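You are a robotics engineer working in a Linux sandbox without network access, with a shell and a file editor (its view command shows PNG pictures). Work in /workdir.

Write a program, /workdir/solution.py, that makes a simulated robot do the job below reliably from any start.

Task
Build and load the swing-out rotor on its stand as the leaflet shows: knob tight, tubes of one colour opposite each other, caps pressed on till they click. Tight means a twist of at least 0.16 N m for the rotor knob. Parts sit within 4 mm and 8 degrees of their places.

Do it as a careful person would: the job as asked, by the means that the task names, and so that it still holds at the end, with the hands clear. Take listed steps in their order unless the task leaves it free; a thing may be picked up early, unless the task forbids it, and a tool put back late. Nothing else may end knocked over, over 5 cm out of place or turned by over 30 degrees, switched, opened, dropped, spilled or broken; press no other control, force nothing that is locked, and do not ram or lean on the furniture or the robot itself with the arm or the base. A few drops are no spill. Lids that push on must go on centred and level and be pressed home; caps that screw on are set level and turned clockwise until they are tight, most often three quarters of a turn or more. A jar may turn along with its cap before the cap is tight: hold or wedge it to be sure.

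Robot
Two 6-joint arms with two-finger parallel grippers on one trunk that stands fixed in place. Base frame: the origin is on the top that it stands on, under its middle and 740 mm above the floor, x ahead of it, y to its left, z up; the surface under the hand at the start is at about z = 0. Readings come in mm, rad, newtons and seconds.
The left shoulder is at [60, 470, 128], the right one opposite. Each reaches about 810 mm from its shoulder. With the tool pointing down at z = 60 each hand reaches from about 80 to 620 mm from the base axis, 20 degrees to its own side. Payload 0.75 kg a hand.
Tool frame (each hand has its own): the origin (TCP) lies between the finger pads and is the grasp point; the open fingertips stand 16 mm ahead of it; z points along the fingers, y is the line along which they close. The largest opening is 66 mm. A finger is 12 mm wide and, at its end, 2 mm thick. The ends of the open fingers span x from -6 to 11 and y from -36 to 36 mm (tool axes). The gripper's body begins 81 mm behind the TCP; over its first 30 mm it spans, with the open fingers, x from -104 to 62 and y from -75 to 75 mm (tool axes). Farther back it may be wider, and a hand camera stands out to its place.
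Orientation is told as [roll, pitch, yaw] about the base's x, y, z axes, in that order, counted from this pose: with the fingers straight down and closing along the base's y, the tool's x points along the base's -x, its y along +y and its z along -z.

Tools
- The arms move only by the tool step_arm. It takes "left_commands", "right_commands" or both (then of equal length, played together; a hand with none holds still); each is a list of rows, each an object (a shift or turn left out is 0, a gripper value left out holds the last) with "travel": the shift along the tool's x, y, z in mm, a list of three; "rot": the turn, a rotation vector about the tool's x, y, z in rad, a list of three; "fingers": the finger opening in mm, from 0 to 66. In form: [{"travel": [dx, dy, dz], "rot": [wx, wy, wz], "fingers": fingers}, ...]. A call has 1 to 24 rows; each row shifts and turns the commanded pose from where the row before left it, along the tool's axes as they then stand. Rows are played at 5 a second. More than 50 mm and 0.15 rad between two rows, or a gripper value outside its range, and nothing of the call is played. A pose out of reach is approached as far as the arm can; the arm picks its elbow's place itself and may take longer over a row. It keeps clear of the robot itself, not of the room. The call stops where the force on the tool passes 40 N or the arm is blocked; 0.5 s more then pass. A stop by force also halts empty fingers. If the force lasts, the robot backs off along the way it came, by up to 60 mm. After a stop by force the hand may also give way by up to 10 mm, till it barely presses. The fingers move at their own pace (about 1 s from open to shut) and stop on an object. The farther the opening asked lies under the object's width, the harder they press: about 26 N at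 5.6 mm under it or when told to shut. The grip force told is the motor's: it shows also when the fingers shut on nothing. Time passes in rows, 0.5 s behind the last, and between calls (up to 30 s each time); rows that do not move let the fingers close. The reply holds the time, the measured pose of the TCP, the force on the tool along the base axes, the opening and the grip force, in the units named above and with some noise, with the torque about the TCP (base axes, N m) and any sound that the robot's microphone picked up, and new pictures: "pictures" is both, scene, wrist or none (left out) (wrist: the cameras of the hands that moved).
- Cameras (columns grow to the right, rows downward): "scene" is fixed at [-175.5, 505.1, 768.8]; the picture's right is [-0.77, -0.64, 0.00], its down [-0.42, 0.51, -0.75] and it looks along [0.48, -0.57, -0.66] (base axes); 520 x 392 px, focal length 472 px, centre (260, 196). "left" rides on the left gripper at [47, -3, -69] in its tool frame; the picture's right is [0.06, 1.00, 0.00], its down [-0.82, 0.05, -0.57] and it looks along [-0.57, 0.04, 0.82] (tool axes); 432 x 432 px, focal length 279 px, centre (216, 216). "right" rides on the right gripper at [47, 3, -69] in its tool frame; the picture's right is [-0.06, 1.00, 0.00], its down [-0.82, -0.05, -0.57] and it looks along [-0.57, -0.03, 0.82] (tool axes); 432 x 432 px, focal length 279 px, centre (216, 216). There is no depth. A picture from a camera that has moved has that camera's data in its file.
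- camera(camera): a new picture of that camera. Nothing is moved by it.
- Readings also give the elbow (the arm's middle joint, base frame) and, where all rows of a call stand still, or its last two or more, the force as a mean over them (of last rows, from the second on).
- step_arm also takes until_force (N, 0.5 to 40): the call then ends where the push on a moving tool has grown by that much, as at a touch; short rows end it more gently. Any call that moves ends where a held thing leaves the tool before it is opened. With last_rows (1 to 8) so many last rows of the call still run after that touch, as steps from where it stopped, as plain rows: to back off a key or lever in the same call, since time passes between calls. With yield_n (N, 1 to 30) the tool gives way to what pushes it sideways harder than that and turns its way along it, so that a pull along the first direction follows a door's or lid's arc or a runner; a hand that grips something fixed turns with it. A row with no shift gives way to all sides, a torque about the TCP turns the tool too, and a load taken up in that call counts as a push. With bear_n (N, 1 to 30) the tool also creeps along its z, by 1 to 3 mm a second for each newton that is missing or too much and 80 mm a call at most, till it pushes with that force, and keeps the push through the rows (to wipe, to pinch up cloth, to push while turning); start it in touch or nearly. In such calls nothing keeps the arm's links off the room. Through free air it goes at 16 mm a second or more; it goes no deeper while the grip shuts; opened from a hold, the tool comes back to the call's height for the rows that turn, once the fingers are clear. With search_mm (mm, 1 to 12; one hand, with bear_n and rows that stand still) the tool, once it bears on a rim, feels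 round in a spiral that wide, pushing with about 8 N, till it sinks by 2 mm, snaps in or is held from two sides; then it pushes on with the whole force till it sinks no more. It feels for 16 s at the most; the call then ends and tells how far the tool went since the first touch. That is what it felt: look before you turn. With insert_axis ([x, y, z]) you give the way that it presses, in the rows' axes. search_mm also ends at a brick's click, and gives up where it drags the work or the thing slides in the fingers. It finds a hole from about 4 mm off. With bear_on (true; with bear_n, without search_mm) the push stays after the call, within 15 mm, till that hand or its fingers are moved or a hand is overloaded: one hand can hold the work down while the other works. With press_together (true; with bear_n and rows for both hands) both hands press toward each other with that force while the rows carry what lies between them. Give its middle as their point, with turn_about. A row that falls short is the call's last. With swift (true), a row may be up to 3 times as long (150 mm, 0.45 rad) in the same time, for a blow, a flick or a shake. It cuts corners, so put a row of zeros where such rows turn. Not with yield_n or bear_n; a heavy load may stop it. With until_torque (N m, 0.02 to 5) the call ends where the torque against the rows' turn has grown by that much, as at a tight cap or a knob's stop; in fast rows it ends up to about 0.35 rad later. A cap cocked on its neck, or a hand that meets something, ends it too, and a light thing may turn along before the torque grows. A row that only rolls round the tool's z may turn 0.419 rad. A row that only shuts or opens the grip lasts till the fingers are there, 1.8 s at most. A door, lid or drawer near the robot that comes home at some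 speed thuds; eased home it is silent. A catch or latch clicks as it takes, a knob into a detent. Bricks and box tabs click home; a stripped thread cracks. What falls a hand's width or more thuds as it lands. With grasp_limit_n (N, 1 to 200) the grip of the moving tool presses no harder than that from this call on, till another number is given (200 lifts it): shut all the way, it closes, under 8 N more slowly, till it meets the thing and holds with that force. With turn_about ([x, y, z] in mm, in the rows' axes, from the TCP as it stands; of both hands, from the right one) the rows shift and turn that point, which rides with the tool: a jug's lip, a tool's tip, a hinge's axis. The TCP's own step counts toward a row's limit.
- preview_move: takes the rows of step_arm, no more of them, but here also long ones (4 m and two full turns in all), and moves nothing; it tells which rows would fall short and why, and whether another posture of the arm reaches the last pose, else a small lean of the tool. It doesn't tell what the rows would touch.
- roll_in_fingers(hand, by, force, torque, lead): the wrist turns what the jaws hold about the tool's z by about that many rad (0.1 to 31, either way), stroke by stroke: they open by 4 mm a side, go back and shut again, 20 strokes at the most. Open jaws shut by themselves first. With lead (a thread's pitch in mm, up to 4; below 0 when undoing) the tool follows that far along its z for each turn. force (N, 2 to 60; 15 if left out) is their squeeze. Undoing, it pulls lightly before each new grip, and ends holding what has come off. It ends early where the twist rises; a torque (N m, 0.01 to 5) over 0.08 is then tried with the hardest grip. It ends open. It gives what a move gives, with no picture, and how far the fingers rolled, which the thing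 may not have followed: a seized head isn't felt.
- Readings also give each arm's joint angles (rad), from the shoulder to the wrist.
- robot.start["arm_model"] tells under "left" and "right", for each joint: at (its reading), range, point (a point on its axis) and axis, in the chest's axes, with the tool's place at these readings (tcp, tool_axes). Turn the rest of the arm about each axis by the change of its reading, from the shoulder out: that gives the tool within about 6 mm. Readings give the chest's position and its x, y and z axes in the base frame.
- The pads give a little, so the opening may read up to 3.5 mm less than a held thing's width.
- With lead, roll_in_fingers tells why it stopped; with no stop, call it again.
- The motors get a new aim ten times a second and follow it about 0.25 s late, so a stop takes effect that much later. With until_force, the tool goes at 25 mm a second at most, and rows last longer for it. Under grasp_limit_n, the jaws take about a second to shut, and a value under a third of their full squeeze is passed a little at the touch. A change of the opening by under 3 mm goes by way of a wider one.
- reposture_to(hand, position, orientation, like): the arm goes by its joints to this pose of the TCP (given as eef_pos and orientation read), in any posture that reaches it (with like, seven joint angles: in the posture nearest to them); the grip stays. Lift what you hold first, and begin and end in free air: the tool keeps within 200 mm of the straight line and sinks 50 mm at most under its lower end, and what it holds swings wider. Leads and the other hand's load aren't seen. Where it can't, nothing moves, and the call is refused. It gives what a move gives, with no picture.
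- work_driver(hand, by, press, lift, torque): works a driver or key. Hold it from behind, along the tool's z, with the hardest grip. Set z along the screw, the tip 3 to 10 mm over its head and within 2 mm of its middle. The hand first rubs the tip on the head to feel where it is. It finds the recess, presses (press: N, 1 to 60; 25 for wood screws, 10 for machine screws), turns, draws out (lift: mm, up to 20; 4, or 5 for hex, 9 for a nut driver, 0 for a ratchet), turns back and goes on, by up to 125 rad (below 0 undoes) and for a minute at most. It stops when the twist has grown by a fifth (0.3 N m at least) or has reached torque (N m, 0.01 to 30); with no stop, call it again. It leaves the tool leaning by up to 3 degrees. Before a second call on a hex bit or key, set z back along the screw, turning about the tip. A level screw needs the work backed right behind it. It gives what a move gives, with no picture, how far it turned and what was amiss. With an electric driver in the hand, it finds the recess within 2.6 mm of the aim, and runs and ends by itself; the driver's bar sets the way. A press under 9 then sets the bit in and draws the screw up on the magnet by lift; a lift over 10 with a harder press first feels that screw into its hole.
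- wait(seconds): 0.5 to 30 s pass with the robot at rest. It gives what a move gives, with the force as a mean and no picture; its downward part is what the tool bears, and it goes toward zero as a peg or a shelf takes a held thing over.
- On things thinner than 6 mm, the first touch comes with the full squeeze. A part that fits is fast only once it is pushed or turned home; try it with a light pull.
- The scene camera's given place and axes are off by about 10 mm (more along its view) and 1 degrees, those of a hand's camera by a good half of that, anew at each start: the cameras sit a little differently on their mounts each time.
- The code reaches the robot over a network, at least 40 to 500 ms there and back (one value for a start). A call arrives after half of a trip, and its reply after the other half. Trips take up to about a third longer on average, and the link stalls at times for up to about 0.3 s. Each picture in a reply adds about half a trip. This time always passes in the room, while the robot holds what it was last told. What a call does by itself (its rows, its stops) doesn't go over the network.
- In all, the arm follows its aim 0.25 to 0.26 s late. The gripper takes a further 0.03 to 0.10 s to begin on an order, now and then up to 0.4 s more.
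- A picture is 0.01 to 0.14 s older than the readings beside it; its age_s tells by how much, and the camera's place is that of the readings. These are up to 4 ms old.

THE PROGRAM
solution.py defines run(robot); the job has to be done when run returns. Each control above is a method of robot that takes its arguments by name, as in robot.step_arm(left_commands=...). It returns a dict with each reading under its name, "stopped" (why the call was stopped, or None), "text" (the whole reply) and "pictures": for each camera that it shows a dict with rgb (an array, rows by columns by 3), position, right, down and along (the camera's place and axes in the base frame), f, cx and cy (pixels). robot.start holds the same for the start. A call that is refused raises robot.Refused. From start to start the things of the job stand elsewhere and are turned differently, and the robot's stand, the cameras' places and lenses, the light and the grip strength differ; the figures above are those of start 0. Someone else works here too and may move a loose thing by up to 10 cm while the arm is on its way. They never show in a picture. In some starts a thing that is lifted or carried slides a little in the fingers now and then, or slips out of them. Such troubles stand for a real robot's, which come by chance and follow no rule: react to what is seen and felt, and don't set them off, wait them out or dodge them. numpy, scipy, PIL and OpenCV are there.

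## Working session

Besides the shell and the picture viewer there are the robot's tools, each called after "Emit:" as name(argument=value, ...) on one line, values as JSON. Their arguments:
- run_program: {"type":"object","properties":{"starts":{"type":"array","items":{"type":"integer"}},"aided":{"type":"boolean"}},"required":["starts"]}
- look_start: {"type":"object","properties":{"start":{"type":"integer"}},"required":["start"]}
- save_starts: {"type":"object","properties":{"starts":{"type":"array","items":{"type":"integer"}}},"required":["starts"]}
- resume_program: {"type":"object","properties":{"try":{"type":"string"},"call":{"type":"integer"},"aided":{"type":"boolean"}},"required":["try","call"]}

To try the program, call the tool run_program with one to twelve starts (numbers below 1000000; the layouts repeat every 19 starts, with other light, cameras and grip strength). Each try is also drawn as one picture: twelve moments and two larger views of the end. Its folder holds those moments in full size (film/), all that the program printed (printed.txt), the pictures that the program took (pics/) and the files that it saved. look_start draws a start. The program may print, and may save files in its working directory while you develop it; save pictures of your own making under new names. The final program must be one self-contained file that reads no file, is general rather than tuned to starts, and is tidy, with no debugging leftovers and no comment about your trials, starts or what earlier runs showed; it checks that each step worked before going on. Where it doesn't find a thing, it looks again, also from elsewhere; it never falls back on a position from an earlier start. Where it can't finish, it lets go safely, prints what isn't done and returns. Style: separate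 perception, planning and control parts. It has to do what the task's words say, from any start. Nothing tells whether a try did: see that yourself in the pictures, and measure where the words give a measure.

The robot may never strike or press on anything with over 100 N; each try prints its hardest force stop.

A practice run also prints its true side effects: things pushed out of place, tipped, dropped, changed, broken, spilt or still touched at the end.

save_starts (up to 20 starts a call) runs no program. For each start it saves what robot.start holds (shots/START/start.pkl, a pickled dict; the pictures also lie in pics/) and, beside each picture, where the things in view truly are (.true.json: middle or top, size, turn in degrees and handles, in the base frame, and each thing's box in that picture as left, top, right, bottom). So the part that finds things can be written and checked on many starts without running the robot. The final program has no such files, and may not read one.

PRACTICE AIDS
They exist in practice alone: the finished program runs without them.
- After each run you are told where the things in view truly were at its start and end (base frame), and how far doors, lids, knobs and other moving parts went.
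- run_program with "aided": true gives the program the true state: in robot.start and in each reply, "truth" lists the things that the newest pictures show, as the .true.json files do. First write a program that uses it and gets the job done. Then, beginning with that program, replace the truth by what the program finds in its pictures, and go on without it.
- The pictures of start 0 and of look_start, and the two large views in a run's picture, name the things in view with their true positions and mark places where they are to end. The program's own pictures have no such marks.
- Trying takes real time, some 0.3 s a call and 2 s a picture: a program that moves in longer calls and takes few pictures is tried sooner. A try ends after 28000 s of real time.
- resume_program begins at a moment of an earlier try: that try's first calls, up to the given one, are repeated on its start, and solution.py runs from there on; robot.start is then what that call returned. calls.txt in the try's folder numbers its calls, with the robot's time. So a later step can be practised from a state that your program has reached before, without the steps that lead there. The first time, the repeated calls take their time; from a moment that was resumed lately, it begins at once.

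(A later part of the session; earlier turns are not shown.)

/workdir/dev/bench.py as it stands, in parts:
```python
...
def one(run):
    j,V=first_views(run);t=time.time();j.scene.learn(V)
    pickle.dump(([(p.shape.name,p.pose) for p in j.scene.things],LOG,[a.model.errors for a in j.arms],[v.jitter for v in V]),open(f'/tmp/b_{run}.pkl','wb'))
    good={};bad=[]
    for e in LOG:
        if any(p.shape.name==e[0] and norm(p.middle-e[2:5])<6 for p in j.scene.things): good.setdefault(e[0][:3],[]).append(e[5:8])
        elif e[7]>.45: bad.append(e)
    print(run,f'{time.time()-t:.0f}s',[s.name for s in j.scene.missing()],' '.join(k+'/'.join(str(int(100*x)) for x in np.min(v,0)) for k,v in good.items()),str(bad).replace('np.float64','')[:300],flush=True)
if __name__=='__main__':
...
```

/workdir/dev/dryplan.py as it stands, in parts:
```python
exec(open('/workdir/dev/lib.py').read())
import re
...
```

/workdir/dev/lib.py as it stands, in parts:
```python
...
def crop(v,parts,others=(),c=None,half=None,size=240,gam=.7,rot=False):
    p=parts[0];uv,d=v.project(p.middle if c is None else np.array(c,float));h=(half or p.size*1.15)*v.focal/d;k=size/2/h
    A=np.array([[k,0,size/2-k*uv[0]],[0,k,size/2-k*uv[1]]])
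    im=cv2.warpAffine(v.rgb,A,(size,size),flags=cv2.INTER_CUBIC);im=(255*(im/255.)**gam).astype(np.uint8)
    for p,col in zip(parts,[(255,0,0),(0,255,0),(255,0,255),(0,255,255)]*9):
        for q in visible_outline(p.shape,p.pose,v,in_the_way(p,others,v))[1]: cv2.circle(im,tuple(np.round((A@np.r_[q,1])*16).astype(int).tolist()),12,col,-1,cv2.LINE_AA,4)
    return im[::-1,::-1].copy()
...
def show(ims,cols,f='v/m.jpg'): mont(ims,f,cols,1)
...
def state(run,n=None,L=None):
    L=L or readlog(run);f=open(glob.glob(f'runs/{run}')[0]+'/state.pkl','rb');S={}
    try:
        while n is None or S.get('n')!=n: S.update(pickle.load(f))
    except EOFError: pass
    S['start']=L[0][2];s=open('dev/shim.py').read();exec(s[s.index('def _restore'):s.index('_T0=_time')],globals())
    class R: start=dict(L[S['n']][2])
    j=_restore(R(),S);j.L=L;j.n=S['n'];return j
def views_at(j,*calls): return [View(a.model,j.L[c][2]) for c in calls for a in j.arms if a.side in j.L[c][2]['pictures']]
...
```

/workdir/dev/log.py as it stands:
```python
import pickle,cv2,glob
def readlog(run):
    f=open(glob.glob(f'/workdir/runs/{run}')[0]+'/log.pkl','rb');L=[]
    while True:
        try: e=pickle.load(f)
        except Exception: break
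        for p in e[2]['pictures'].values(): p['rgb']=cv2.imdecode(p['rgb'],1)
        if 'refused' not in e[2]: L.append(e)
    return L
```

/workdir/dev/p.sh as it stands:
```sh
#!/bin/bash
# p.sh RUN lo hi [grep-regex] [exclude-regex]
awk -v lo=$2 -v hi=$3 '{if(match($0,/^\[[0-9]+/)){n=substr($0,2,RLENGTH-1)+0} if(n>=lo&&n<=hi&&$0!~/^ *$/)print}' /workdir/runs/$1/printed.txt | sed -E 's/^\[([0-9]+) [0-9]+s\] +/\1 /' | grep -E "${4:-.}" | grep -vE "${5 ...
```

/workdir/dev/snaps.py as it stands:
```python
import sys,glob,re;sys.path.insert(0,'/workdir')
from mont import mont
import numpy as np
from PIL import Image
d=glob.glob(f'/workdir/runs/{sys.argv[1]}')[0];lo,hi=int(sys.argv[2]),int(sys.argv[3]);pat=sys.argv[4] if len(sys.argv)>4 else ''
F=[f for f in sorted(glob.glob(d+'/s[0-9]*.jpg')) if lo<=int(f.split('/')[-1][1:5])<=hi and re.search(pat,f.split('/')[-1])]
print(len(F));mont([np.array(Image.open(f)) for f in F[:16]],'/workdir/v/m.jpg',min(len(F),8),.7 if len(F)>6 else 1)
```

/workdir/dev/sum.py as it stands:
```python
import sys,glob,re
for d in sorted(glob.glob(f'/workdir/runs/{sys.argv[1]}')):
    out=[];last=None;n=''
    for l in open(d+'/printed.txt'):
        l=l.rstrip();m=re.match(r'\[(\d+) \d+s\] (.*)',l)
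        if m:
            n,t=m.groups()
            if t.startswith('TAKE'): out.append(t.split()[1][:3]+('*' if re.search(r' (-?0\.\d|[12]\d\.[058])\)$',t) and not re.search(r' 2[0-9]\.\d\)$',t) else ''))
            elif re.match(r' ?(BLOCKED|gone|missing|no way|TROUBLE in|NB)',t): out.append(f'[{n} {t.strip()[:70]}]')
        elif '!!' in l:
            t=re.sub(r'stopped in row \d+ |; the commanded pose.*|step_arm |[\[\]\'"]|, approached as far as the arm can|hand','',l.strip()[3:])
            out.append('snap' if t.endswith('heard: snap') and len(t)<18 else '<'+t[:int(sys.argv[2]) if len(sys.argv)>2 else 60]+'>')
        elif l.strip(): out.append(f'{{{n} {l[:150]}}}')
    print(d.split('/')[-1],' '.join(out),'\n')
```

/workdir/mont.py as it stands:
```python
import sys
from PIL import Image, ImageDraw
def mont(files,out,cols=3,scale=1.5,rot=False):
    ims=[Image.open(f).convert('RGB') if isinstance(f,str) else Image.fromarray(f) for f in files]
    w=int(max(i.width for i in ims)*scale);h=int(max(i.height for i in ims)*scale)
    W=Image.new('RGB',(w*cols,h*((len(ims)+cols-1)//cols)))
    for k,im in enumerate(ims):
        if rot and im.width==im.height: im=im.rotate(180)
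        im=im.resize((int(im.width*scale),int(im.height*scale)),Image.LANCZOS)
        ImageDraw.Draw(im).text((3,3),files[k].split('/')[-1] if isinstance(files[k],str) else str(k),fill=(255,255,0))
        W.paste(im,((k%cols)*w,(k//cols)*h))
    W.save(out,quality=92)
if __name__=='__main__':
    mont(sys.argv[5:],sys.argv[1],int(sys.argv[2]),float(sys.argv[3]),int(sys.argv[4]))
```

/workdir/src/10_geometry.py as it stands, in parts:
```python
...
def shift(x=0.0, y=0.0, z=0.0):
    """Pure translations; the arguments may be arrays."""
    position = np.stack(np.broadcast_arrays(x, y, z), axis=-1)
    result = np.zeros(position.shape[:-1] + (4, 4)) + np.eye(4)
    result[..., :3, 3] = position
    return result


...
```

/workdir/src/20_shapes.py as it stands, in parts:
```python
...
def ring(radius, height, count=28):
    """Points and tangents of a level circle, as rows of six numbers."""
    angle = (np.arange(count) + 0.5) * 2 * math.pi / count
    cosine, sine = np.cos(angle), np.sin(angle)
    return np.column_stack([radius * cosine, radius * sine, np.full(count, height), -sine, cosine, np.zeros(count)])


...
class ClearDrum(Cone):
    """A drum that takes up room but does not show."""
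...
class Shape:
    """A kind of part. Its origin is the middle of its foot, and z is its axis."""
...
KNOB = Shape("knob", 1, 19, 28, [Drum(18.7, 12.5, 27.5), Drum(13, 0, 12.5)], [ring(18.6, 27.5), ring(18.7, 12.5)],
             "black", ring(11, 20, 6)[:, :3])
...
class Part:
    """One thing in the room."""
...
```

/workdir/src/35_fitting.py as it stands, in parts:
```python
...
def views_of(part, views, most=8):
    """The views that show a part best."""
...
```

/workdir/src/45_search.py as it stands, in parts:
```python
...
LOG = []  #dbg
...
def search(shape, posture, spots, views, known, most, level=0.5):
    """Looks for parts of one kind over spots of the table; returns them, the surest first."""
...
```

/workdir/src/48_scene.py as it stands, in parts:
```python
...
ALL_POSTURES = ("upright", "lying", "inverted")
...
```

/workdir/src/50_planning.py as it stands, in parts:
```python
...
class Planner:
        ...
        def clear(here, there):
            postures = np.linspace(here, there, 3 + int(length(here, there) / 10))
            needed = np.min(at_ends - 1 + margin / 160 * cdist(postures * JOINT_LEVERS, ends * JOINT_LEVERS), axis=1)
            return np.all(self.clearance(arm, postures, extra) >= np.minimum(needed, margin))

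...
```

Emit:
run_program(starts=[38,40,42,45,46,47,50,54,55,56])

```text
start 38: the program ran to its end; ended at 1590 s after 789 calls; force stops 0; side effects: none; picture: runs/018_start38/film.png
truly, at the start (base frame, mm): rotor middle [372.0, 229.0, 19.0], turned 86.0 degrees; brass collar middle [151.0, -215.0, 6.0], turned 15.0 degrees; rotor bucket middle [272.0, -359.0, 45.0], turned 0.0 degrees; tube adapter middle [559.0, -451.0, 50.0], turned 54.0 degrees; red sample tube middle [181.0, 251.0, 65.0], turned -69.0 degrees; rotor bucket middle [163.0, -43.0, 45.0], turned -141.0 degrees; tube adapter middle [380.0, -382.0, 50.0], turned -120.0 degrees; blue sample tube middle [211.0, 173.0, 65.0], turned -69.0 degrees; rotor bucket middle [418.0, -154.0, 45.0], turned -180.0 degrees; tube adapter middle [172.0, -347.0, 50.0], turned 158.0 degrees; red sample tube middle [196.0, 212.0, 65.0], turned -69.0 degrees; rotor bucket middle [332.0, -473.0, 45.0], turned 156.0 degrees; tube adapter middle [345.0, -298.0, 50.0], turned 108.0 degrees; blue sample tube middle [226.0, 133.0, 65.0], turned -69.0 degrees; rotor knob middle [237.0, -104.0, 14.0], turned -175.0 degrees; bucket cap middle [294.0, -175.0, 28.0], turned 21.0 degrees
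truly, at the end (base frame, mm): rotor middle [347.0, -90.0, 95.0], turned -1.0 degrees; brass collar middle [347.0, -91.0, 120.0], turned -143.0 degrees; rotor bucket middle [420.0, -91.0, 65.0], turned -1.0 degrees; tube adapter middle [350.0, -19.0, 74.0], turned 142.0 degrees; red sample tube middle [347.0, -163.0, 90.0], turned -87.0 degrees; rotor bucket middle [275.0, -88.0, 65.0], turned 180.0 degrees; tube adapter middle [348.0, -163.0, 74.0], turned -122.0 degrees; blue sample tube middle [275.0, -87.0, 90.0], turned -75.0 degrees; rotor bucket middle [350.0, -18.0, 65.0], turned 90.0 degrees; tube adapter middle [419.0, -91.0, 74.0], turned -51.0 degrees; red sample tube middle [351.0, -19.0, 90.0], turned -84.0 degrees; rotor bucket middle [347.0, -162.0, 65.0], turned 90.0 degrees; tube adapter middle [276.0, -87.0, 74.0], turned 149.0 degrees; blue sample tube middle [420.0, -90.0, 90.0], turned -98.0 degrees; rotor knob middle [347.0, -90.0, 140.0], turned -10.0 degrees; bucket cap middle [275.0, -88.0, 130.0], turned -136.0 degrees

start 40: the program ran to its end; ended at 1563 s after 771 calls; force stops 0; side effects: none; picture: runs/018_start40/film.png
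truly, at the start (base frame, mm): rotor middle [413.0, 145.0, 19.0], turned -89.0 degrees; brass collar middle [288.0, -139.0, 6.0], turned -64.0 degrees; rotor bucket middle [230.0, -35.0, 45.0], turned 60.0 degrees; tube adapter middle [169.0, -313.0, 50.0], turned 90.0 degrees; red sample tube middle [200.0, 236.0, 65.0], turned -74.0 degrees; rotor bucket middle [362.0, -171.0, 45.0], turned 9.0 degrees; tube adapter middle [221.0, -113.0, 50.0], turned 51.0 degrees; blue sample tube middle [224.0, 155.0, 65.0], turned -74.0 degrees; rotor bucket middle [249.0, -221.0, 45.0], turned -113.0 degrees; tube adapter middle [429.0, -14.0, 50.0], turned 117.0 degrees; red sample tube middle [212.0, 195.0, 65.0], turned -74.0 degrees; rotor bucket middle [440.0, -500.0, 45.0], turned -122.0 degrees; tube adapter middle [512.0, -461.0, 50.0], turned -132.0 degrees; blue sample tube middle [235.0, 114.0, 65.0], turned -74.0 degrees; rotor knob middle [471.0, -127.0, 14.0], turned 99.0 degrees; bucket cap middle [428.0, -380.0, 28.0], turned 26.0 degrees
truly, at the end (base frame, mm): rotor middle [397.0, -90.0, 95.0], turned -180.0 degrees; brass collar middle [397.0, -90.0, 120.0], turned -66.0 degrees; rotor bucket middle [469.0, -91.0, 65.0], turned 179.0 degrees; tube adapter middle [398.0, -18.0, 74.0], turned -52.0 degrees; red sample tube middle [397.0, -18.0, 90.0], turned -76.0 degrees; rotor bucket middle [325.0, -91.0, 65.0], turned 180.0 degrees; tube adapter middle [395.0, -162.0, 74.0], turned 150.0 degrees; blue sample tube middle [470.0, -92.0, 90.0], turned -102.0 degrees; rotor bucket middle [396.0, -162.0, 65.0], turned -90.0 degrees; tube adapter middle [325.0, -90.0, 74.0], turned -19.0 degrees; red sample tube middle [394.0, -163.0, 90.0], turned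 -44.0 degrees; rotor bucket middle [398.0, -18.0, 65.0], turned -90.0 degrees; tube adapter middle [469.0, -91.0, 74.0], turned -148.0 degrees; blue sample tube middle [325.0, -91.0, 90.0], turned -73.0 degrees; rotor knob middle [397.0, -90.0, 140.0], turned -8.0 degrees; bucket cap middle [325.0, -91.0, 130.0], turned -149.0 degrees

start 42: the program ran to its end; ended at 1756 s after 773 calls; force stops 0; side effects: none; picture: runs/018_start42/film.png
truly, at the start (base frame, mm): rotor middle [311.0, 126.0, 19.0], turned -111.0 degrees; brass collar middle [111.0, -278.0, 6.0], turned -13.0 degrees; rotor bucket middle [235.0, -377.0, 45.0], turned 79.0 degrees; tube adapter middle [328.0, -499.0, 50.0], turned 144.0 degrees; red sample tube middle [105.0, 129.0, 65.0], turned -88.0 degrees; rotor bucket middle [199.0, -181.0, 19.0], turned 180.0 degrees; tube adapter middle [510.0, -480.0, 50.0], turned 22.0 degrees; blue sample tube middle [108.0, 45.0, 65.0], turned -88.0 degrees; rotor bucket middle [126.0, -183.0, 45.0], turned -83.0 degrees; tube adapter middle [255.0, -446.0, 50.0], turned -97.0 degrees; red sample tube middle [106.0, 87.0, 65.0], turned -88.0 degrees; rotor bucket middle [225.0, -57.0, 45.0], turned 128.0 degrees; tube adapter middle [372.0, -69.0, 50.0], turned 174.0 degrees; blue sample tube middle [109.0, 3.0, 65.0], turned -88.0 degrees; rotor knob middle [104.0, -105.0, 14.0], turned -47.0 degrees; bucket cap middle [251.0, -214.0, 28.0], turned 71.0 degrees
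truly, at the end (base frame, mm): rotor middle [297.0, -140.0, 95.0], turned -180.0 degrees; brass collar middle [297.0, -140.0, 120.0], turned -121.0 degrees; rotor bucket middle [225.0, -139.0, 65.0], turned -180.0 degrees; tube adapter middle [369.0, -138.0, 74.0], turned -51.0 degrees; red sample tube middle [295.0, -67.0, 90.0], turned -131.0 degrees; rotor bucket middle [297.0, -212.0, 65.0], turned -90.0 degrees; tube adapter middle [226.0, -140.0, 74.0], turned 85.0 degrees; blue sample tube middle [370.0, -138.0, 90.0], turned -117.0 degrees; rotor bucket middle [297.0, -67.0, 65.0], turned -90.0 degrees; tube adapter middle [297.0, -212.0, 74.0], turned -158.0 degrees; red sample tube middle [296.0, -213.0, 90.0], turned -148.0 degrees; rotor bucket middle [369.0, -139.0, 65.0], turned 179.0 degrees; tube adapter middle [296.0, -68.0, 74.0], turned 178.0 degrees; blue sample tube middle [227.0, -141.0, 90.0], turned -116.0 degrees; rotor knob middle [297.0, -140.0, 140.0], turned -166.0 degrees; bucket cap middle [297.0, -212.0, 130.0], turned -139.0 degrees

start 45: the program ran to its end; ended at 1993 s after 973 calls; force stops 0; side effects: none; picture: runs/018_start45/film.png
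truly, at the start (base frame, mm): rotor middle [431.0, 236.0, 19.0], turned 95.0 degrees; brass collar middle [334.0, -6.0, 6.0], turned 40.0 degrees; rotor bucket middle [142.0, -167.0, 45.0], turned -123.0 degrees; tube adapter middle [224.0, -232.0, 50.0], turned 33.0 degrees; red sample tube middle [208.0, 242.0, 65.0], turned -60.0 degrees; rotor bucket middle [217.0, 42.0, 45.0], turned -34.0 degrees; tube adapter middle [395.0, -244.0, 50.0], turned -138.0 degrees; blue sample tube middle [250.0, 169.0, 65.0], turned -60.0 degrees; rotor bucket middle [271.0, -99.0, 45.0], turned -74.0 degrees; tube adapter middle [350.0, -164.0, 50.0], turned -28.0 degrees; red sample tube middle [229.0, 206.0, 65.0], turned -60.0 degrees; rotor bucket middle [232.0, -169.0, 45.0], turned 97.0 degrees; tube adapter middle [318.0, -321.0, 50.0], turned 163.0 degrees; blue sample tube middle [270.0, 133.0, 65.0], turned -60.0 degrees; rotor knob middle [407.0, 25.0, 14.0], turned 123.0 degrees; bucket cap middle [291.0, -463.0, 28.0], turned 21.0 degrees
truly, at the end (base frame, mm): rotor middle [347.0, -90.0, 95.0], turned 179.0 degrees; rotor bucket middle [146.0, -70.0, 19.0], turned -11.0 degrees; tube adapter middle [207.0, -201.0, 50.0], turned 27.0 degrees; red sample tube middle [208.0, 242.0, 65.0], turned -60.0 degrees; rotor bucket middle [345.0, -162.0, 65.0], turned -92.0 degrees; tube adapter middle [395.0, -244.0, 50.0], turned -138.0 degrees; blue sample tube middle [250.0, 169.0, 65.0], turned -60.0 degrees; rotor bucket middle [275.0, -87.0, 65.0], turned 0.0 degrees; tube adapter middle [415.0, -372.0, 50.0], turned -177.0 degrees; red sample tube middle [229.0, 206.0, 65.0], turned -60.0 degrees; rotor bucket middle [420.0, -91.0, 65.0], turned 178.0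 degrees; tube adapter middle [318.0, -321.0, 50.0], turned 163.0 degrees; blue sample tube middle [270.0, 133.0, 65.0], turned -60.0 degrees; rotor knob middle [347.0, -90.0, 140.0], turned 89.0 degrees; bucket cap middle [291.0, -463.0, 28.0], turned 21.0 degrees; bucket cap middle [215.0, -306.0, 28.0], turned 122.0 degrees

start 46: the program ran to its end; ended at 1339 s after 653 calls; force stops 0; side effects: none; picture: runs/018_start46/film.png
truly, at the start (base frame, mm): rotor middle [289.0, 91.0, 19.0], turned 84.0 degrees; brass collar middle [226.0, -40.0, 6.0], turned -3.0 degrees; rotor bucket middle [374.0, -89.0, 45.0], turned -108.0 degrees; tube adapter middle [242.0, -288.0, 50.0], turned 25.0 degrees; red sample tube middle [48.0, 194.0, 65.0], turned -55.0 degrees; rotor bucket middle [115.0, -24.0, 45.0], turned 96.0 degrees; tube adapter middle [236.0, -409.0, 50.0], turned -151.0 degrees; blue sample tube middle [96.0, 125.0, 65.0], turned -55.0 degrees; rotor bucket middle [120.0, -267.0, 45.0], turned -129.0 degrees; tube adapter middle [218.0, -201.0, 50.0], turned 13.0 degrees; red sample tube middle [72.0, 160.0, 65.0], turned -55.0 degrees; rotor bucket middle [329.0, -299.0, 45.0], turned 31.0 degrees; tube adapter middle [230.0, -487.0, 50.0], turned -125.0 degrees; blue sample tube middle [120.0, 91.0, 65.0], turned -55.0 degrees; rotor knob middle [36.0, -89.0, 14.0], turned -5.0 degrees; bucket cap middle [478.0, -347.0, 28.0], turned 156.0 degrees
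truly, at the end (base frame, mm): rotor middle [297.0, -90.0, 95.0], turned 89.0 degrees; brass collar middle [297.0, -90.0, 120.0], turned 57.0 degrees; rotor bucket middle [298.0, -18.0, 65.0], turned -91.0 degrees; tube adapter middle [297.0, -162.0, 74.0], turned -63.0 degrees; red sample tube middle [298.0, -16.0, 90.0], turned -24.0 degrees; rotor bucket middle [369.0, -90.0, 65.0], turned 179.0 degrees; tube adapter middle [298.0, -17.0, 74.0], turned 133.0 degrees; blue sample tube middle [370.0, -89.0, 90.0], turned -86.0 degrees; rotor bucket middle [225.0, -88.0, 65.0], turned 0.0 degrees; tube adapter middle [370.0, -89.0, 74.0], turned 28.0 degrees; red sample tube middle [297.0, -163.0, 90.0], turned -55.0 degrees; rotor bucket middle [297.0, -162.0, 65.0], turned -91.0 degrees; tube adapter middle [224.0, -88.0, 74.0], turned 10.0 degrees; blue sample tube middle [223.0, -88.0, 90.0], turned -72.0 degrees; rotor knob middle [297.0, -90.0, 140.0], turned -137.0 degrees; bucket cap middle [298.0, -18.0, 130.0], turned 112.0 degrees

start 47: the program ran to its end; ended at 2426 s after 1214 calls; force stops 0; side effects: none; picture: runs/018_start47/film.png
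truly, at the start (base frame, mm): rotor middle [372.0, 141.0, 19.0], turned -5.0 degrees; brass collar middle [246.0, -101.0, 6.0], turned -109.0 degrees; rotor bucket middle [544.0, -528.0, 45.0], turned -70.0 degrees; tube adapter middle [267.0, -515.0, 50.0], turned -10.0 degrees; red sample tube middle [191.0, 116.0, 65.0], turned -114.0 degrees; rotor bucket middle [339.0, -28.0, 45.0], turned 31.0 degrees; tube adapter middle [68.0, -291.0, 50.0], turned -19.0 degrees; blue sample tube middle [157.0, 39.0, 65.0], turned -114.0 degrees; rotor bucket middle [335.0, -198.0, 45.0], turned 22.0 degrees; tube adapter middle [175.0, -354.0, 14.0], turned 104.0 degrees; red sample tube middle [174.0, 78.0, 65.0], turned -114.0 degrees; rotor bucket middle [371.0, -367.0, 45.0], turned -96.0 degrees; tube adapter middle [182.0, -413.0, 50.0], turned -144.0 degrees; blue sample tube middle [140.0, 1.0, 65.0], turned -114.0 degrees; rotor knob middle [454.0, -67.0, 14.0], turned -106.0 degrees; bucket cap middle [416.0, -536.0, 28.0], turned 56.0 degrees
truly, at the end (base frame, mm): rotor middle [397.0, -140.0, 95.0], turned -89.0 degrees; brass collar middle [397.0, -140.0, 120.0], turned -175.0 degrees; rotor bucket middle [325.0, -141.0, 65.0], turned 1.0 degrees; tube adapter middle [325.0, -141.0, 74.0], turned -28.0 degrees; red sample tube middle [396.0, -68.0, 90.0], turned -145.0 degrees; rotor bucket middle [398.0, -212.0, 65.0], turned 91.0 degrees; tube adapter middle [396.0, -68.0, 74.0], turned -166.0 degrees; blue sample tube middle [469.0, -138.0, 90.0], turned -149.0 degrees; rotor bucket middle [396.0, -68.0, 65.0], turned -88.0 degrees; tube adapter middle [470.0, -138.0, 74.0], turned 106.0 degrees; red sample tube middle [397.0, -213.0, 90.0],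 turned -146.0 degrees; rotor bucket middle [470.0, -138.0, 65.0], turned -179.0 degrees; tube adapter middle [397.0, -212.0, 74.0], turned 142.0 degrees; rotor knob middle [397.0, -140.0, 140.0], turned 0.0 degrees; bucket cap middle [398.0, -212.0, 130.0], turned -73.0 degrees; bucket cap middle [325.0, -141.0, 130.0], turned 1.0 degrees

start 50: the program ran to its end; ended at 1319 s after 685 calls; force stops 0; side effects: none; picture: runs/018_start50/film.png
truly, at the start (base frame, mm): rotor middle [414.0, 132.0, 19.0], turned -92.0 degrees; brass collar middle [137.0, 214.0, 6.0], turned 61.0 degrees; rotor bucket middle [374.0, -27.0, 45.0], turned 120.0 degrees; tube adapter middle [183.0, -57.0, 50.0], turned 108.0 degrees; red sample tube middle [265.0, 177.0, 65.0], turned -84.0 degrees; rotor bucket middle [394.0, -322.0, 45.0], turned 0.0 degrees; tube adapter middle [295.0, -241.0, 50.0], turned -154.0 degrees; blue sample tube middle [274.0, 93.0, 65.0], turned -84.0 degrees; rotor bucket middle [229.0, -455.0, 45.0], turned 168.0 degrees; tube adapter middle [181.0, -540.0, 50.0], turned -21.0 degrees; red sample tube middle [269.0, 135.0, 65.0], turned -84.0 degrees; rotor bucket middle [141.0, -255.0, 45.0], turned 30.0 degrees; tube adapter middle [212.0, -341.0, 50.0], turned -151.0 degrees; blue sample tube middle [279.0, 51.0, 65.0], turned -84.0 degrees; rotor knob middle [288.0, -126.0, 14.0], turned -14.0 degrees; bucket cap middle [356.0, -438.0, 28.0], turned -91.0 degrees
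truly, at the end (base frame, mm): rotor middle [397.0, -140.0, 95.0], turned 0.0 degrees; brass collar middle [397.0, -140.0, 120.0], turned 67.0 degrees; rotor bucket middle [325.0, -142.0, 65.0], turned 0.0 degrees; tube adapter middle [395.0, -70.0, 74.0], turned 60.0 degrees; red sample tube middle [394.0, -70.0, 90.0], turned -23.0 degrees; rotor bucket middle [396.0, -69.0, 65.0], turned -90.0 degrees; tube adapter middle [324.0, -142.0, 74.0], turned -138.0 degrees; blue sample tube middle [469.0, -138.0, 90.0], turned -118.0 degrees; rotor bucket middle [397.0, -213.0, 65.0], turned 90.0 degrees; tube adapter middle [469.0, -139.0, 74.0], turned 163.0 degrees; red sample tube middle [395.0, -214.0, 90.0], turned -112.0 degrees; rotor bucket middle [469.0, -139.0, 65.0], turned -180.0 degrees; tube adapter middle [396.0, -213.0, 74.0], turned 77.0 degrees; blue sample tube middle [323.0, -143.0, 90.0], turned -81.0 degrees; rotor knob middle [397.0, -140.0, 140.0], turned -147.0 degrees; bucket cap middle [325.0, -142.0, 130.0], turned 88.0 degrees

start 54: the program ran to its end; ended at 2684 s after 952 calls; force stops 0; side effects: none; picture: runs/018_start54/film.png
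truly, at the start (base frame, mm): rotor middle [471.0, 183.0, 19.0], turned 100.0 degrees; brass collar middle [282.0, -229.0, 6.0], turned 127.0 degrees; rotor bucket middle [86.0, -142.0, 45.0], turned 84.0 degrees; tube adapter middle [319.0, -159.0, 50.0], turned 79.0 degrees; red sample tube middle [245.0, 215.0, 65.0], turned -58.0 degrees; rotor bucket middle [217.0, -245.0, 45.0], turned 177.0 degrees; tube adapter middle [254.0, -556.0, 50.0], turned -98.0 degrees; blue sample tube middle [290.0, 144.0, 65.0], turned -58.0 degrees; rotor bucket middle [479.0, 27.0, 45.0], turned 158.0 degrees; tube adapter middle [469.0, -98.0, 50.0], turned -156.0 degrees; red sample tube middle [267.0, 179.0, 65.0], turned -58.0 degrees; rotor bucket middle [265.0, -328.0, 45.0], turned -141.0 degrees; tube adapter middle [543.0, -461.0, 50.0], turned 27.0 degrees; blue sample tube middle [312.0, 108.0, 65.0], turned -58.0 degrees; rotor knob middle [399.0, -42.0, 14.0], turned -34.0 degrees; bucket cap middle [452.0, -547.0, 28.0], turned -135.0 degrees
truly, at the end (base frame, mm): rotor middle [397.0, -140.0, 95.0], turned 90.0 degrees; brass collar middle [397.0, -139.0, 120.0], turned 82.0 degrees; rotor bucket middle [86.0, -142.0, 45.0], turned 84.0 degrees; tube adapter middle [197.0, -66.0, 50.0], turned -135.0 degrees; red sample tube middle [245.0, 215.0, 65.0], turned -58.0 degrees; rotor bucket middle [217.0, -245.0, 45.0], turned 177.0 degrees; tube adapter middle [254.0, -556.0, 50.0], turned -98.0 degrees; blue sample tube middle [290.0, 144.0, 65.0], turned -58.0 degrees; rotor bucket middle [224.0, -154.0, 45.0], turned -88.0 degrees; tube adapter middle [403.0, -388.0, 50.0], turned 96.0 degrees; red sample tube middle [267.0, 179.0, 65.0], turned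 -58.0 degrees; rotor bucket middle [265.0, -328.0, 45.0], turned -141.0 degrees; tube adapter middle [543.0, -461.0, 50.0], turned 27.0 degrees; blue sample tube middle [312.0, 108.0, 65.0], turned -58.0 degrees; rotor knob middle [127.0, -146.0, 18.0], turned 36.0 degrees; bucket cap middle [452.0, -547.0, 28.0], turned -135.0 degrees

start 55: the program ran to its end; ended at 1433 s after 629 calls; force stops 0; side effects: none; picture: runs/018_start55/film.png
truly, at the start (base frame, mm): rotor middle [495.0, 240.0, 19.0], turned 0.0 degrees; brass collar middle [233.0, -27.0, 6.0], turned 132.0 degrees; rotor bucket middle [182.0, -137.0, 45.0], turned 119.0 degrees; tube adapter middle [266.0, -404.0, 50.0], turned 32.0 degrees; red sample tube middle [248.0, 214.0, 65.0], turned -91.0 degrees; rotor bucket middle [329.0, 68.0, 45.0], turned -9.0 degrees; tube adapter middle [568.0, -424.0, 50.0], turned 91.0 degrees; blue sample tube middle [247.0, 130.0, 65.0], turned -91.0 degrees; rotor bucket middle [419.0, -251.0, 45.0], turned 52.0 degrees; tube adapter middle [219.0, -209.0, 50.0], turned -36.0 degrees; red sample tube middle [247.0, 172.0, 65.0], turned -91.0 degrees; rotor bucket middle [492.0, -255.0, 45.0], turned 0.0 degrees; tube adapter middle [596.0, -363.0, 50.0], turned 97.0 degrees; blue sample tube middle [246.0, 88.0, 65.0], turned -91.0 degrees; rotor knob middle [300.0, -95.0, 14.0], turned -170.0 degrees; bucket cap middle [134.0, -270.0, 28.0], turned -39.0 degrees
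truly, at the end (base frame, mm): rotor middle [397.0, -90.0, 95.0], turned -90.0 degrees; brass collar middle [397.0, -90.0, 120.0], turned 114.0 degrees; rotor bucket middle [398.0, -161.0, 65.0], turned 90.0 degrees; tube adapter middle [326.0, -90.0, 74.0], turned -175.0 degrees; red sample tube middle [398.0, -18.0, 90.0], turned -107.0 degrees; rotor bucket middle [398.0, -18.0, 65.0], turned 89.0 degrees; tube adapter middle [398.0, -19.0, 74.0], turned -178.0 degrees; blue sample tube middle [468.0, -91.0, 90.0], turned -120.0 degrees; rotor bucket middle [325.0, -89.0, 65.0], turned 0.0 degrees; tube adapter middle [398.0, -161.0, 74.0], turned -170.0 degrees; red sample tube middle [398.0, -160.0, 90.0], turned 180.0 degrees; rotor bucket middle [469.0, -91.0, 65.0], turned 0.0 degrees; tube adapter middle [469.0, -91.0, 74.0], turned 113.0 degrees; blue sample tube middle [326.0, -90.0, 90.0], turned -117.0 degrees; rotor knob middle [397.0, -90.0, 140.0], turned -152.0 degrees; bucket cap middle [469.0, -91.0, 130.0], turned 70.0 degrees

start 56: the program ran to its end; ended at 1488 s after 768 calls; force stops 0; side effects: none; picture: runs/018_start56/film.png
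truly, at the start (base frame, mm): rotor middle [369.0, 164.0, 19.0], turned -82.0 degrees; brass collar middle [166.0, -176.0, 6.0], turned 76.0 degrees; rotor bucket middle [374.0, -163.0, 45.0], turned 94.0 degrees; tube adapter middle [494.0, -345.0, 50.0], turned -150.0 degrees; red sample tube middle [207.0, 243.0, 65.0], turned -86.0 degrees; rotor bucket middle [103.0, -5.0, 45.0], turned 101.0 degrees; tube adapter middle [110.0, -329.0, 50.0], turned -68.0 degrees; blue sample tube middle [214.0, 160.0, 65.0], turned -86.0 degrees; rotor bucket middle [257.0, -11.0, 45.0], turned 44.0 degrees; tube adapter middle [240.0, -117.0, 50.0], turned -114.0 degrees; red sample tube middle [211.0, 201.0, 65.0], turned -86.0 degrees; rotor bucket middle [317.0, -433.0, 45.0], turned 173.0 degrees; tube adapter middle [175.0, -114.0, 50.0], turned 33.0 degrees; blue sample tube middle [217.0, 118.0, 65.0], turned -86.0 degrees; rotor knob middle [135.0, 163.0, 14.0], turned 54.0 degrees; bucket cap middle [95.0, -149.0, 28.0], turned -172.0 degrees
truly, at the end (base frame, mm): rotor middle [347.0, -90.0, 95.0], turned -179.0 degrees; brass collar middle [347.0, -90.0, 120.0], turned 40.0 degrees; rotor bucket middle [419.0, -88.0, 65.0], turned -179.0 degrees; tube adapter middle [346.0, -17.0, 74.0], turned -166.0 degrees; red sample tube middle [349.0, -161.0, 90.0], turned -104.0 degrees; rotor bucket middle [348.0, -161.0, 65.0], turned 91.0 degrees; tube adapter middle [419.0, -88.0, 74.0], turned 141.0 degrees; blue sample tube middle [274.0, -89.0, 90.0], turned -85.0 degrees; rotor bucket middle [346.0, -18.0, 65.0], turned -90.0 degrees; tube adapter middle [275.0, -89.0, 74.0], turned 96.0 degrees; red sample tube middle [345.0, -16.0, 90.0], turned -131.0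 degrees; rotor bucket middle [275.0, -90.0, 65.0], turned -180.0 degrees; tube adapter middle [349.0, -161.0, 74.0], turned 66.0 degrees; blue sample tube middle [419.0, -88.0, 90.0], turned -86.0 degrees; rotor knob middle [347.0, -90.0, 140.0], turned 17.0 degrees; bucket cap middle [348.0, -161.0, 130.0], turned -97.0 degrees
```

```bash
cd /workdir; cp -r src bak/src_018; python dev/sum.py '018*' | cut -c1-1300
```

```text
018_start38 buc* cap* kno* rot col kno {197 Trouble: the knob is not where it was} [274 gone knob (86.4 -122.2 13.9) 0.13 339] kno <319 (right ): the torque grew by the amount asked> buc buc buc buc ada ada ada ada red red blu red blu cap snap cap snap cap snap cap snap {787 The rotor is built and loaded.} {787 real 1647 cpu 277} 

018_start40 ada* buc* kno* col* rot col kno <253 (right ): the torque grew by the amount asked> buc buc buc buc ada ada ada ada red blu blu red cap {581 Trouble: the cap is not where it was} [658 gone cap (283.6 -541.3 27.0) 0.20 477] cap snap cap snap cap snap cap snap {769 The rotor is built and loaded.} {769 real 1626 cpu 284} 

018_start42 [79 missing ['cap']] [85 missing ['cap']] [91 missing ['cap']] [97 missing ['cap']] [104 missing ['cap']] [112 missing ['cap']] buc* cap* buc* rot col kno <276 (right ): the torque grew by the amount asked> buc buc buc buc ada ada ada ada red blu blu red cap snap cap snap cap snap {657 Trouble: no cap was found} cap snap {771 The rotor is built and loaded.} {771 real 1861 cpu 378} 

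018_start45 ada* buc* kno* col* rot [183 BLOCKED] col kno {229 Trouble: the knob is not where it was} [307 gone knob (510.9 -453.3 14.0) 0.11 375] kno <354 (right ): the torque grew by the amount asked> buc <377 (right ): the held thing left the tool> {377 Trouble: the bucket slipped out of the fingers} [459 gone bucket (180.0 -103.3 195.9) 0.25 578] buc buc buc buc* buc* {561 Trouble: the fingers missed the bucket} ada* ada* buc* buc* buc* {739 Trouble: the bucket cannot be taken to its place} {816 Trouble: the bucket cannot be taken to its place} {894 Trouble: the bucket cannot be taken to its place} {971 Trouble: the bucket cannot be taken to its place} {971 Not done: 1 x bucket not in place; 4 x adapter not in place; 2 x blue tube not in place; 2 x red tube not in place; 4 x cap not in place} {971 real 1830 cpu 334} 

018_start46 buc* cap* col* rot col kno <230 (right ): the torque grew by the amount asked> buc buc buc buc ada ada ada ada red blu blu red cap snap cap snap cap snap cap snap {651 The rotor is built and loaded.} {651 real 1488 cpu 255} 

018_start47 buc* buc* kno* rot col {173 Trouble: the fingers missed the collar} [254 gone collar (249.0 -102.1 5.8) 0.09 468] col kno <323 (right ): the torque grew by the amount asked> buc buc buc buc ada ada ada ada blu red red blu cap <648 (right ): the held thing left the tool> {648 Trouble: the cap slipped out of the fingers} [729 gone cap (466.5 -341.8 181.3) 0.21 280] cap snap cap snap cap snap cap cap cap cap cap {902 Trouble: the cap cannot be taken to its place} {979 Trouble: the cap cannot be taken to its place} {1057 Trouble: the cap cannot be taken to its place} {1135 Trouble: the cap cannot be taken to its place} {1212 Trouble: the cap cannot be taken to its place} {1212 Not done: 1 x cap not in place} {1212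 real 2110 cpu 358} 

018_start50 buc* cap* kno* rot [160 BLOCKED] col [198 BLOCKED] kno <258 (right ): the torque grew by the amount asked> buc buc buc buc ada ada ada ada red blu red blu cap snap cap snap cap snap cap snap {683 The rotor is built and loaded.} {683 real 1487 cpu 252} 

018_start54 ada* ada* cap* kno* rot* rot col kno <244 (right ): the held thing left the tool> {244 Trouble: the knob slipped out of the fingers} [325 gone knob (267.9 -137.4 100.8) 0.19 358] buc* {342 Trouble: the bucket slipped out of the fingers} [422 gone bucket (480.6 25.2 75.1) 0.39 800] [422 gone knob (513.0 12.6 18.9) 0.25 333] [430 missing ['knob']] [436 missing ['knob']] [443 missing ['knob']] [450 missing ['knob']] [456 missing ['knob']] [463 missing ['knob']] {470 Trouble: no knob was found} buc* {579 Trouble: the knob cannot be taken to its place} [656 gone knob (516.0 11.6 19.0) 0.27 343] [664 missing ['knob']] [670 missing ['knob']] [676 missing ['knob']] [682 missing ['knob']] [689 missing ['knob']] [695 missing ['knob']] {701 Trouble: no knob was found} [787 missing ['knob']] [793 missing ['knob']] [800 missing ['knob']] [807 missing ['knob']] [813 missing ['knob']] [819 missing ['knob']] {825 Trouble: no knob was found} [911 missing ['knob']] [917 missing ['knob']] [924 missing ['knob']] [931 missing ['knob']] [937 missing ['knob']] [943 missing ['knob']] {949 Trouble: no knob was found} {949 Not done: 1 x knob not in place; 4 x bucket not in place; 4 x adapter not in place; 2 x blue tube not in place; 2 x red tube not in place; 4 x cap not} {949 real 2637 cpu 94

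018_start55 kno* rot col kno <192 (right ): the torque grew by the amount asked> buc buc buc buc ada ada ada ada red blu blu red cap snap cap snap cap snap cap snap {627 The rotor is built and loaded.} {627 real 1491 cpu 242} 

018_start56 ada* buc* rot col kno* kno <228 (right ): the torque grew by the amount asked> buc buc buc buc ada ada ada ada <426 heard: thud, (right ): the held thing left the tool> {426 Trouble: the adapter slipped out of the fingers} [508 gone adapter (345.6 -157.9 180.1) 0.36 620] ada red red blu red blu cap snap cap snap cap snap cap snap {766 The rotor is built and loaded.} {766 real 1631 cpu 281} 
```

```bash
cd /workdir; W=125 dev/p.sh 018_start45 520 740 'TAKE|PUT|Trouble|refit|closed|held'; python dev/snaps.py 018_start45 525 740 buc
```

```text
526 held (0.0 -0.9 -0.3 0.3 -0.1 -1.5) 0.68 86 37.10
531 TAKE bucket (86.5 -242.8 18.6) lean 91 right tilt 90 cost 12.78 to (98.8 -111.3 19.0)
535 refit (-0.3 0.3 0.4 11.9 17.3 0.6) 0.84 106
539 closed 36.30 29.10 (-0.2 0.1 -0.3 -0.0 0.1 0.1)
543 held (-0.0 0.3 0.4 20.6 1.5 0.1) 0.72 145 36.20
546 held (0.0 -0.0 0.0 8.4 -0.0 -0.0) 0.73 141 36.20
553 PUT (-0.5 0.1 0.2 2.3 15.3 0.3) 0.66
553 TAKE bucket (93.7 -155.9 18.6) lean 91 right tilt 80 cost 9.41 to (125.5 -87.6 19.0)
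557 refit (0.8 1.3 -1.0 -2.1 -12.0 0.2) 0.80 112
561 closed 45.70 28.80 (1.9 0.6 -0.4 -0.0 -0.3 -0.4)
Trouble: the fingers missed the bucket
641 TAKE adapter (215.1 -230.9 49.7) lean 0 right tilt 0 cost 1.09 to (198.0 -200.0 0.0)
645 refit (-0.0 0.3 0.1 0.0 -0.0 -0.0) 0.92 88
649 closed 28.40 29.00 (1.8 0.7 -0.4 -0.1 -0.1 -0.2)
653 held (0.1 -0.0 -1.0 0.2 -0.4 0.1) 0.83 122 28.40
660 PUT (0.7 1.5 0.5 0.0 -0.0 0.0) 0.86
660 TAKE adapter (198.7 -198.5 50.0) lean 0 right tilt 0 cost 1.09 to (198.0 -200.0 0.0)
664 refit (0.0 0.2 0.1 0.0 -0.0 -0.0) 0.93 87
668 closed 28.40 29.40 (-0.3 0.1 -0.7 -0.1 -0.0 -0.1)
672 held (0.2 0.0 -0.3 0.1 -0.4 -0.0) 0.82 124 28.00
679 PUT (-0.0 0.6 0.6 -0.0 -0.0 0.0) 0.83
679 TAKE bucket (93.1 -154.7 18.3) lean 89 right tilt 70 cost 16.65 to (111.8 -75.4 19.0)
683 refit (0.5 0.6 0.1 0.5 0.5 -0.4) 0.78 112
687 closed 36.30 29.00 (1.5 -0.3 -0.5 -0.0 0.2 -0.5)
691 held (-0.5 -1.4 -2.6 19.3 -1.1 -6.6) 0.68 144 36.30
694 held (-0.0 0.0 0.1 -19.1 0.1 6.3) 0.65 158 36.30
701 PUT (1.5 1.8 1.4 1.0 -3.0 0.0) 0.69
701 TAKE bucket (107.6 -118.2 19.4) lean 91 left tilt 100 cost 14.57 to (138.2 -51.8 19.0)
705 refit (0.2 0.4 0.5 1.7 8.9 0.4) 0.80 96
709 closed 37.20 28.90 (-2.2 1.1 -1.3 0.1 0.2 -0.3)
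713 held (1.0 -1.2 -0.2 1.1 -0.4 0.8) 0.65 131 37.20
720 PUT (-2.4 0.9 -0.7 -2.1 -5.9 0.6) 0.78
720 TAKE bucket (128.0 -95.2 19.1) lean 89 left tilt 90 cost 12.63 to (146.5 -23.8 19.0)
724 refit (0.1 -0.0 0.2 0.3 -0.0 -0.1) 0.84 88
728 closed 36.80 29.60 (-0.3 -0.7 -1.4 0.2 0.1 -0.3)
732 held (-0.2 0.0 -0.3 1.0 0.1 -0.0) 0.73 112 36.80
739 PUT (-0.9 -0.8 0.5 -0.2 0.2 0.3) 0.81
Trouble: the bucket cannot be taken to its place
13
```

View /workdir/v/m.jpg

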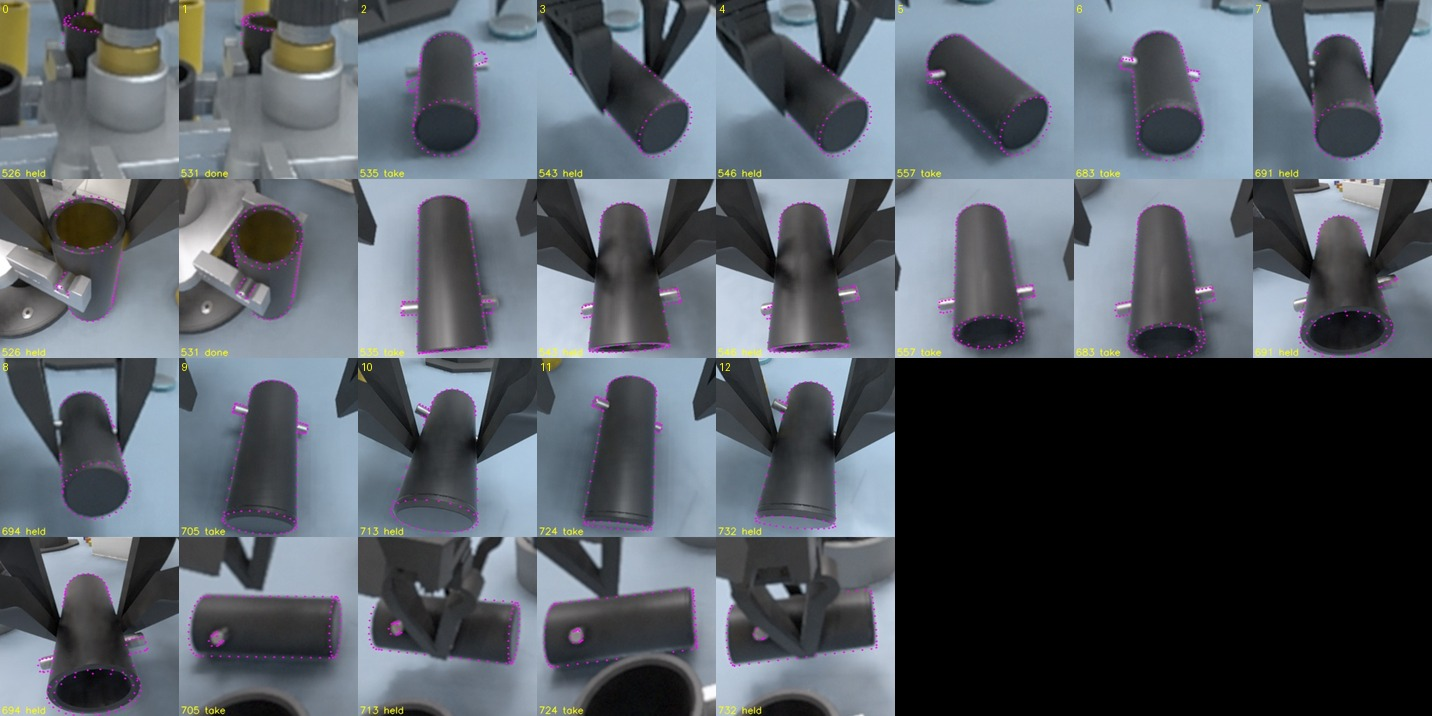

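```bash
cd /workdir; W=135 dev/p.sh 018_start47 729 902 'TAKE|STOCK|PUT|Trouble|press|SETTLE|closed' | tail -32; python dev/snaps.py 018_start47 795 845 cap
```

```text
729 SETTLE cap (-0.2 0.3 -0.2) 0.59 0.38 442
729 SETTLE cap (0.4 -0.1 -0.3) 1.50 0.38 450
729 SETTLE cap (0.1 -0.4 -0.4) 0.62 0.40 420
729 SETTLE cap (0.1 -0.3 0.1) 0.77 0.37 443
729 STOCK [('cap', 194, -211, 27, 0), ('cap', 416, -538, 26, 0), ('cap', 97, -205, 27, 0), ('cap', 558, -448, 21, 91)]
729 TAKE cap (194.4 -210.7 27.4) lean 0 right tilt 0 cost 1.31 to (399.2 -69.5 101.5)
737 closed 39.80 33.20 (0.9 -1.3 -0.4 0.1 0.1 0.0)
757 SETTLE cap (-0.7 0.7 0.7) 1.64 0.63 107
757 TAKE cap (416.4 -538.0 26.1) lean 0 right tilt 0 cost 1.15 to (399.4 -213.0 101.8)
765 closed 41.60 33.20 (-1.5 -0.2 -0.6 0.2 0.1 -0.0)
782 SETTLE cap (0.2 -1.1 -0.6) 0.90 0.51 110
782 TAKE cap (97.2 -204.7 27.4) lean 0 right tilt 0 cost 1.17 to (327.4 -141.8 101.7)
790 closed 41.80 32.80 (-0.3 0.5 0.1 -0.0 -0.3 0.2)
806 SETTLE cap (1.8 -1.0 0.6) 0.94 0.72 109
806 TAKE cap (557.9 -448.4 21.3) lean 91 right tilt 70 cost 7.38 to (529.5 -480.6 22.0)
814 closed 41.70 32.60 (-0.7 -1.9 1.6 -0.2 -0.3 -0.3)
826 PUT (-0.1 0.2 -0.7 0.0 1.4 -0.3) 0.79
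826 TAKE cap (501.9 -479.7 22.0) lean 89 right tilt 70 cost 7.16 to (529.5 -480.6 22.0)
834 closed 41.80 33.40 (2.7 0.7 0.6 -0.1 -0.1 0.1)
845 PUT (1.5 1.3 0.1 -0.0 -0.7 -0.1) 0.75
845 TAKE cap (503.5 -478.6 21.8) lean 91 right tilt 70 cost 7.21 to (529.5 -480.6 22.0)
853 closed 41.70 32.80 (1.4 -0.1 -0.0 0.2 -0.2 0.2)
864 PUT (-0.0 0.1 0.1 -0.0 -0.6 0.0) 0.78
864 TAKE cap (502.0 -479.9 21.8) lean 91 right tilt 70 cost 7.20 to (529.5 -480.6 22.0)
872 closed 41.90 33.20 (-0.1 -2.3 0.8 -0.3 -0.1 -0.0)
883 PUT (-0.2 2.6 -0.6 0.0 1.3 0.9) 0.79
883 TAKE cap (501.8 -477.8 22.0) lean 89 right tilt 70 cost 7.16 to (529.5 -480.6 22.0)
891 closed 41.70 33.40 (0.7 -0.0 -0.9 0.1 0.2 -0.1)
902 PUT (1.1 0.8 0.3 -0.0 -0.8 0.4) 0.75
Trouble: the cap cannot be taken to its place
6
```

View /workdir/v/m.jpg

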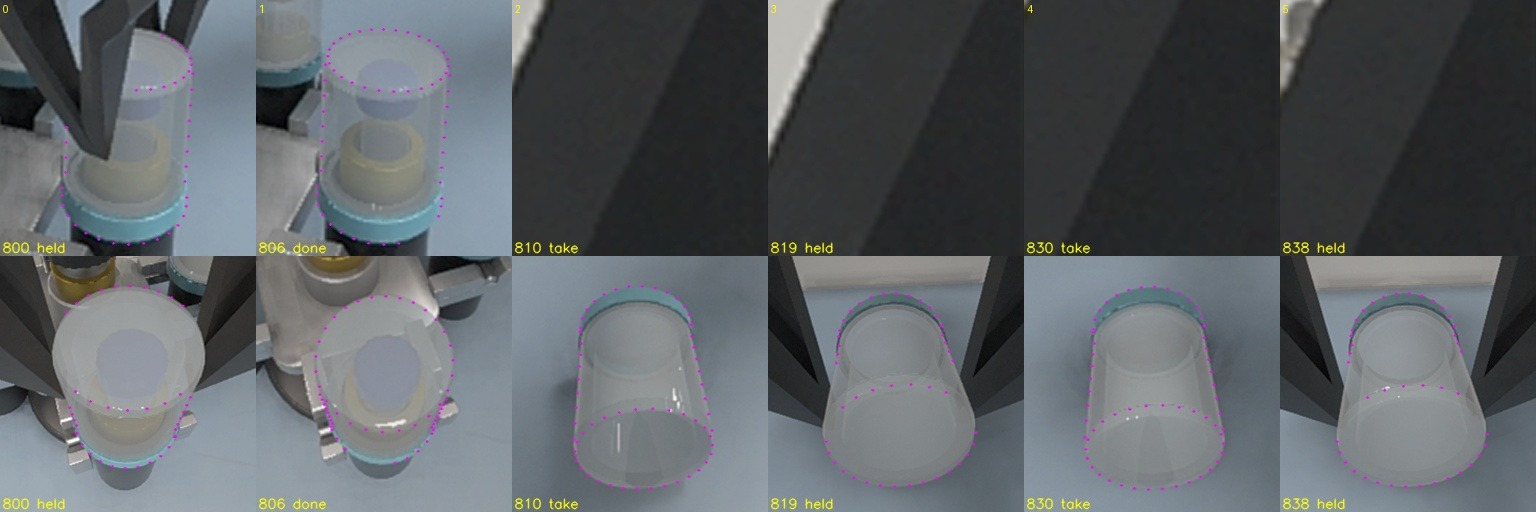

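```bash
cd /workdir; export OMP_NUM_THREADS=1; cat > /tmp/t.py <<'E'
exec(open('/workdir/dev/lib.py').read())
run='018_start54';j=state(run,325);V=views_at(j,*range(245,326));print(len(V))
K=[t for t in j.scene.things if t.shape is not KNOB]
p=Part(KNOB,shift(127,-146,4));q=Part(KNOB,shift(513,12,4))
LOG.clear()
for post in ALL_POSTURES: search(KNOB,post,j.scene.spots,V,K,3)
print(str(LOG).replace('np.float64',''))
show([crop(v,[Part(Shape('',1,30,28,[ClearDrum(1,0,1)],[ring(1,0,1)],'',[]),pp.pose)],size=220) for pp in (p,q) for v in views_of(pp,V,6)],6)
E
python /tmp/t.py
```

```text
35
[('knob', 'upright', 125, -145, 14, (0.36), (0.96), (0.52), 341), ('knob', 'upright', -57, 40, 14, (0.13), (0.94), (0.39), 127), ('knob', 'upright', -58, -312, 14, (0.12), (0.95), (0.27), 247), ('knob', 'lying', 143, -150, 19, (0.19), (0.86), (0.52), 334), ('knob', 'lying', -68, -38, 19, (0.16), (0.87), (0.4), 58), ('knob', 'lying', 512, 13, 19, (0.15), (0.78), (0.5), 110), ('knob', 'inverted', 137, -148, 14, (0.4), (0.93), (0.44), 362), ('knob', 'inverted', -67, 55, 14, (0.14), (0.95), (0.4), 143), ('knob', 'inverted', 253, -248, 14, (0.13), (0.42), (0.51), 324)]
```

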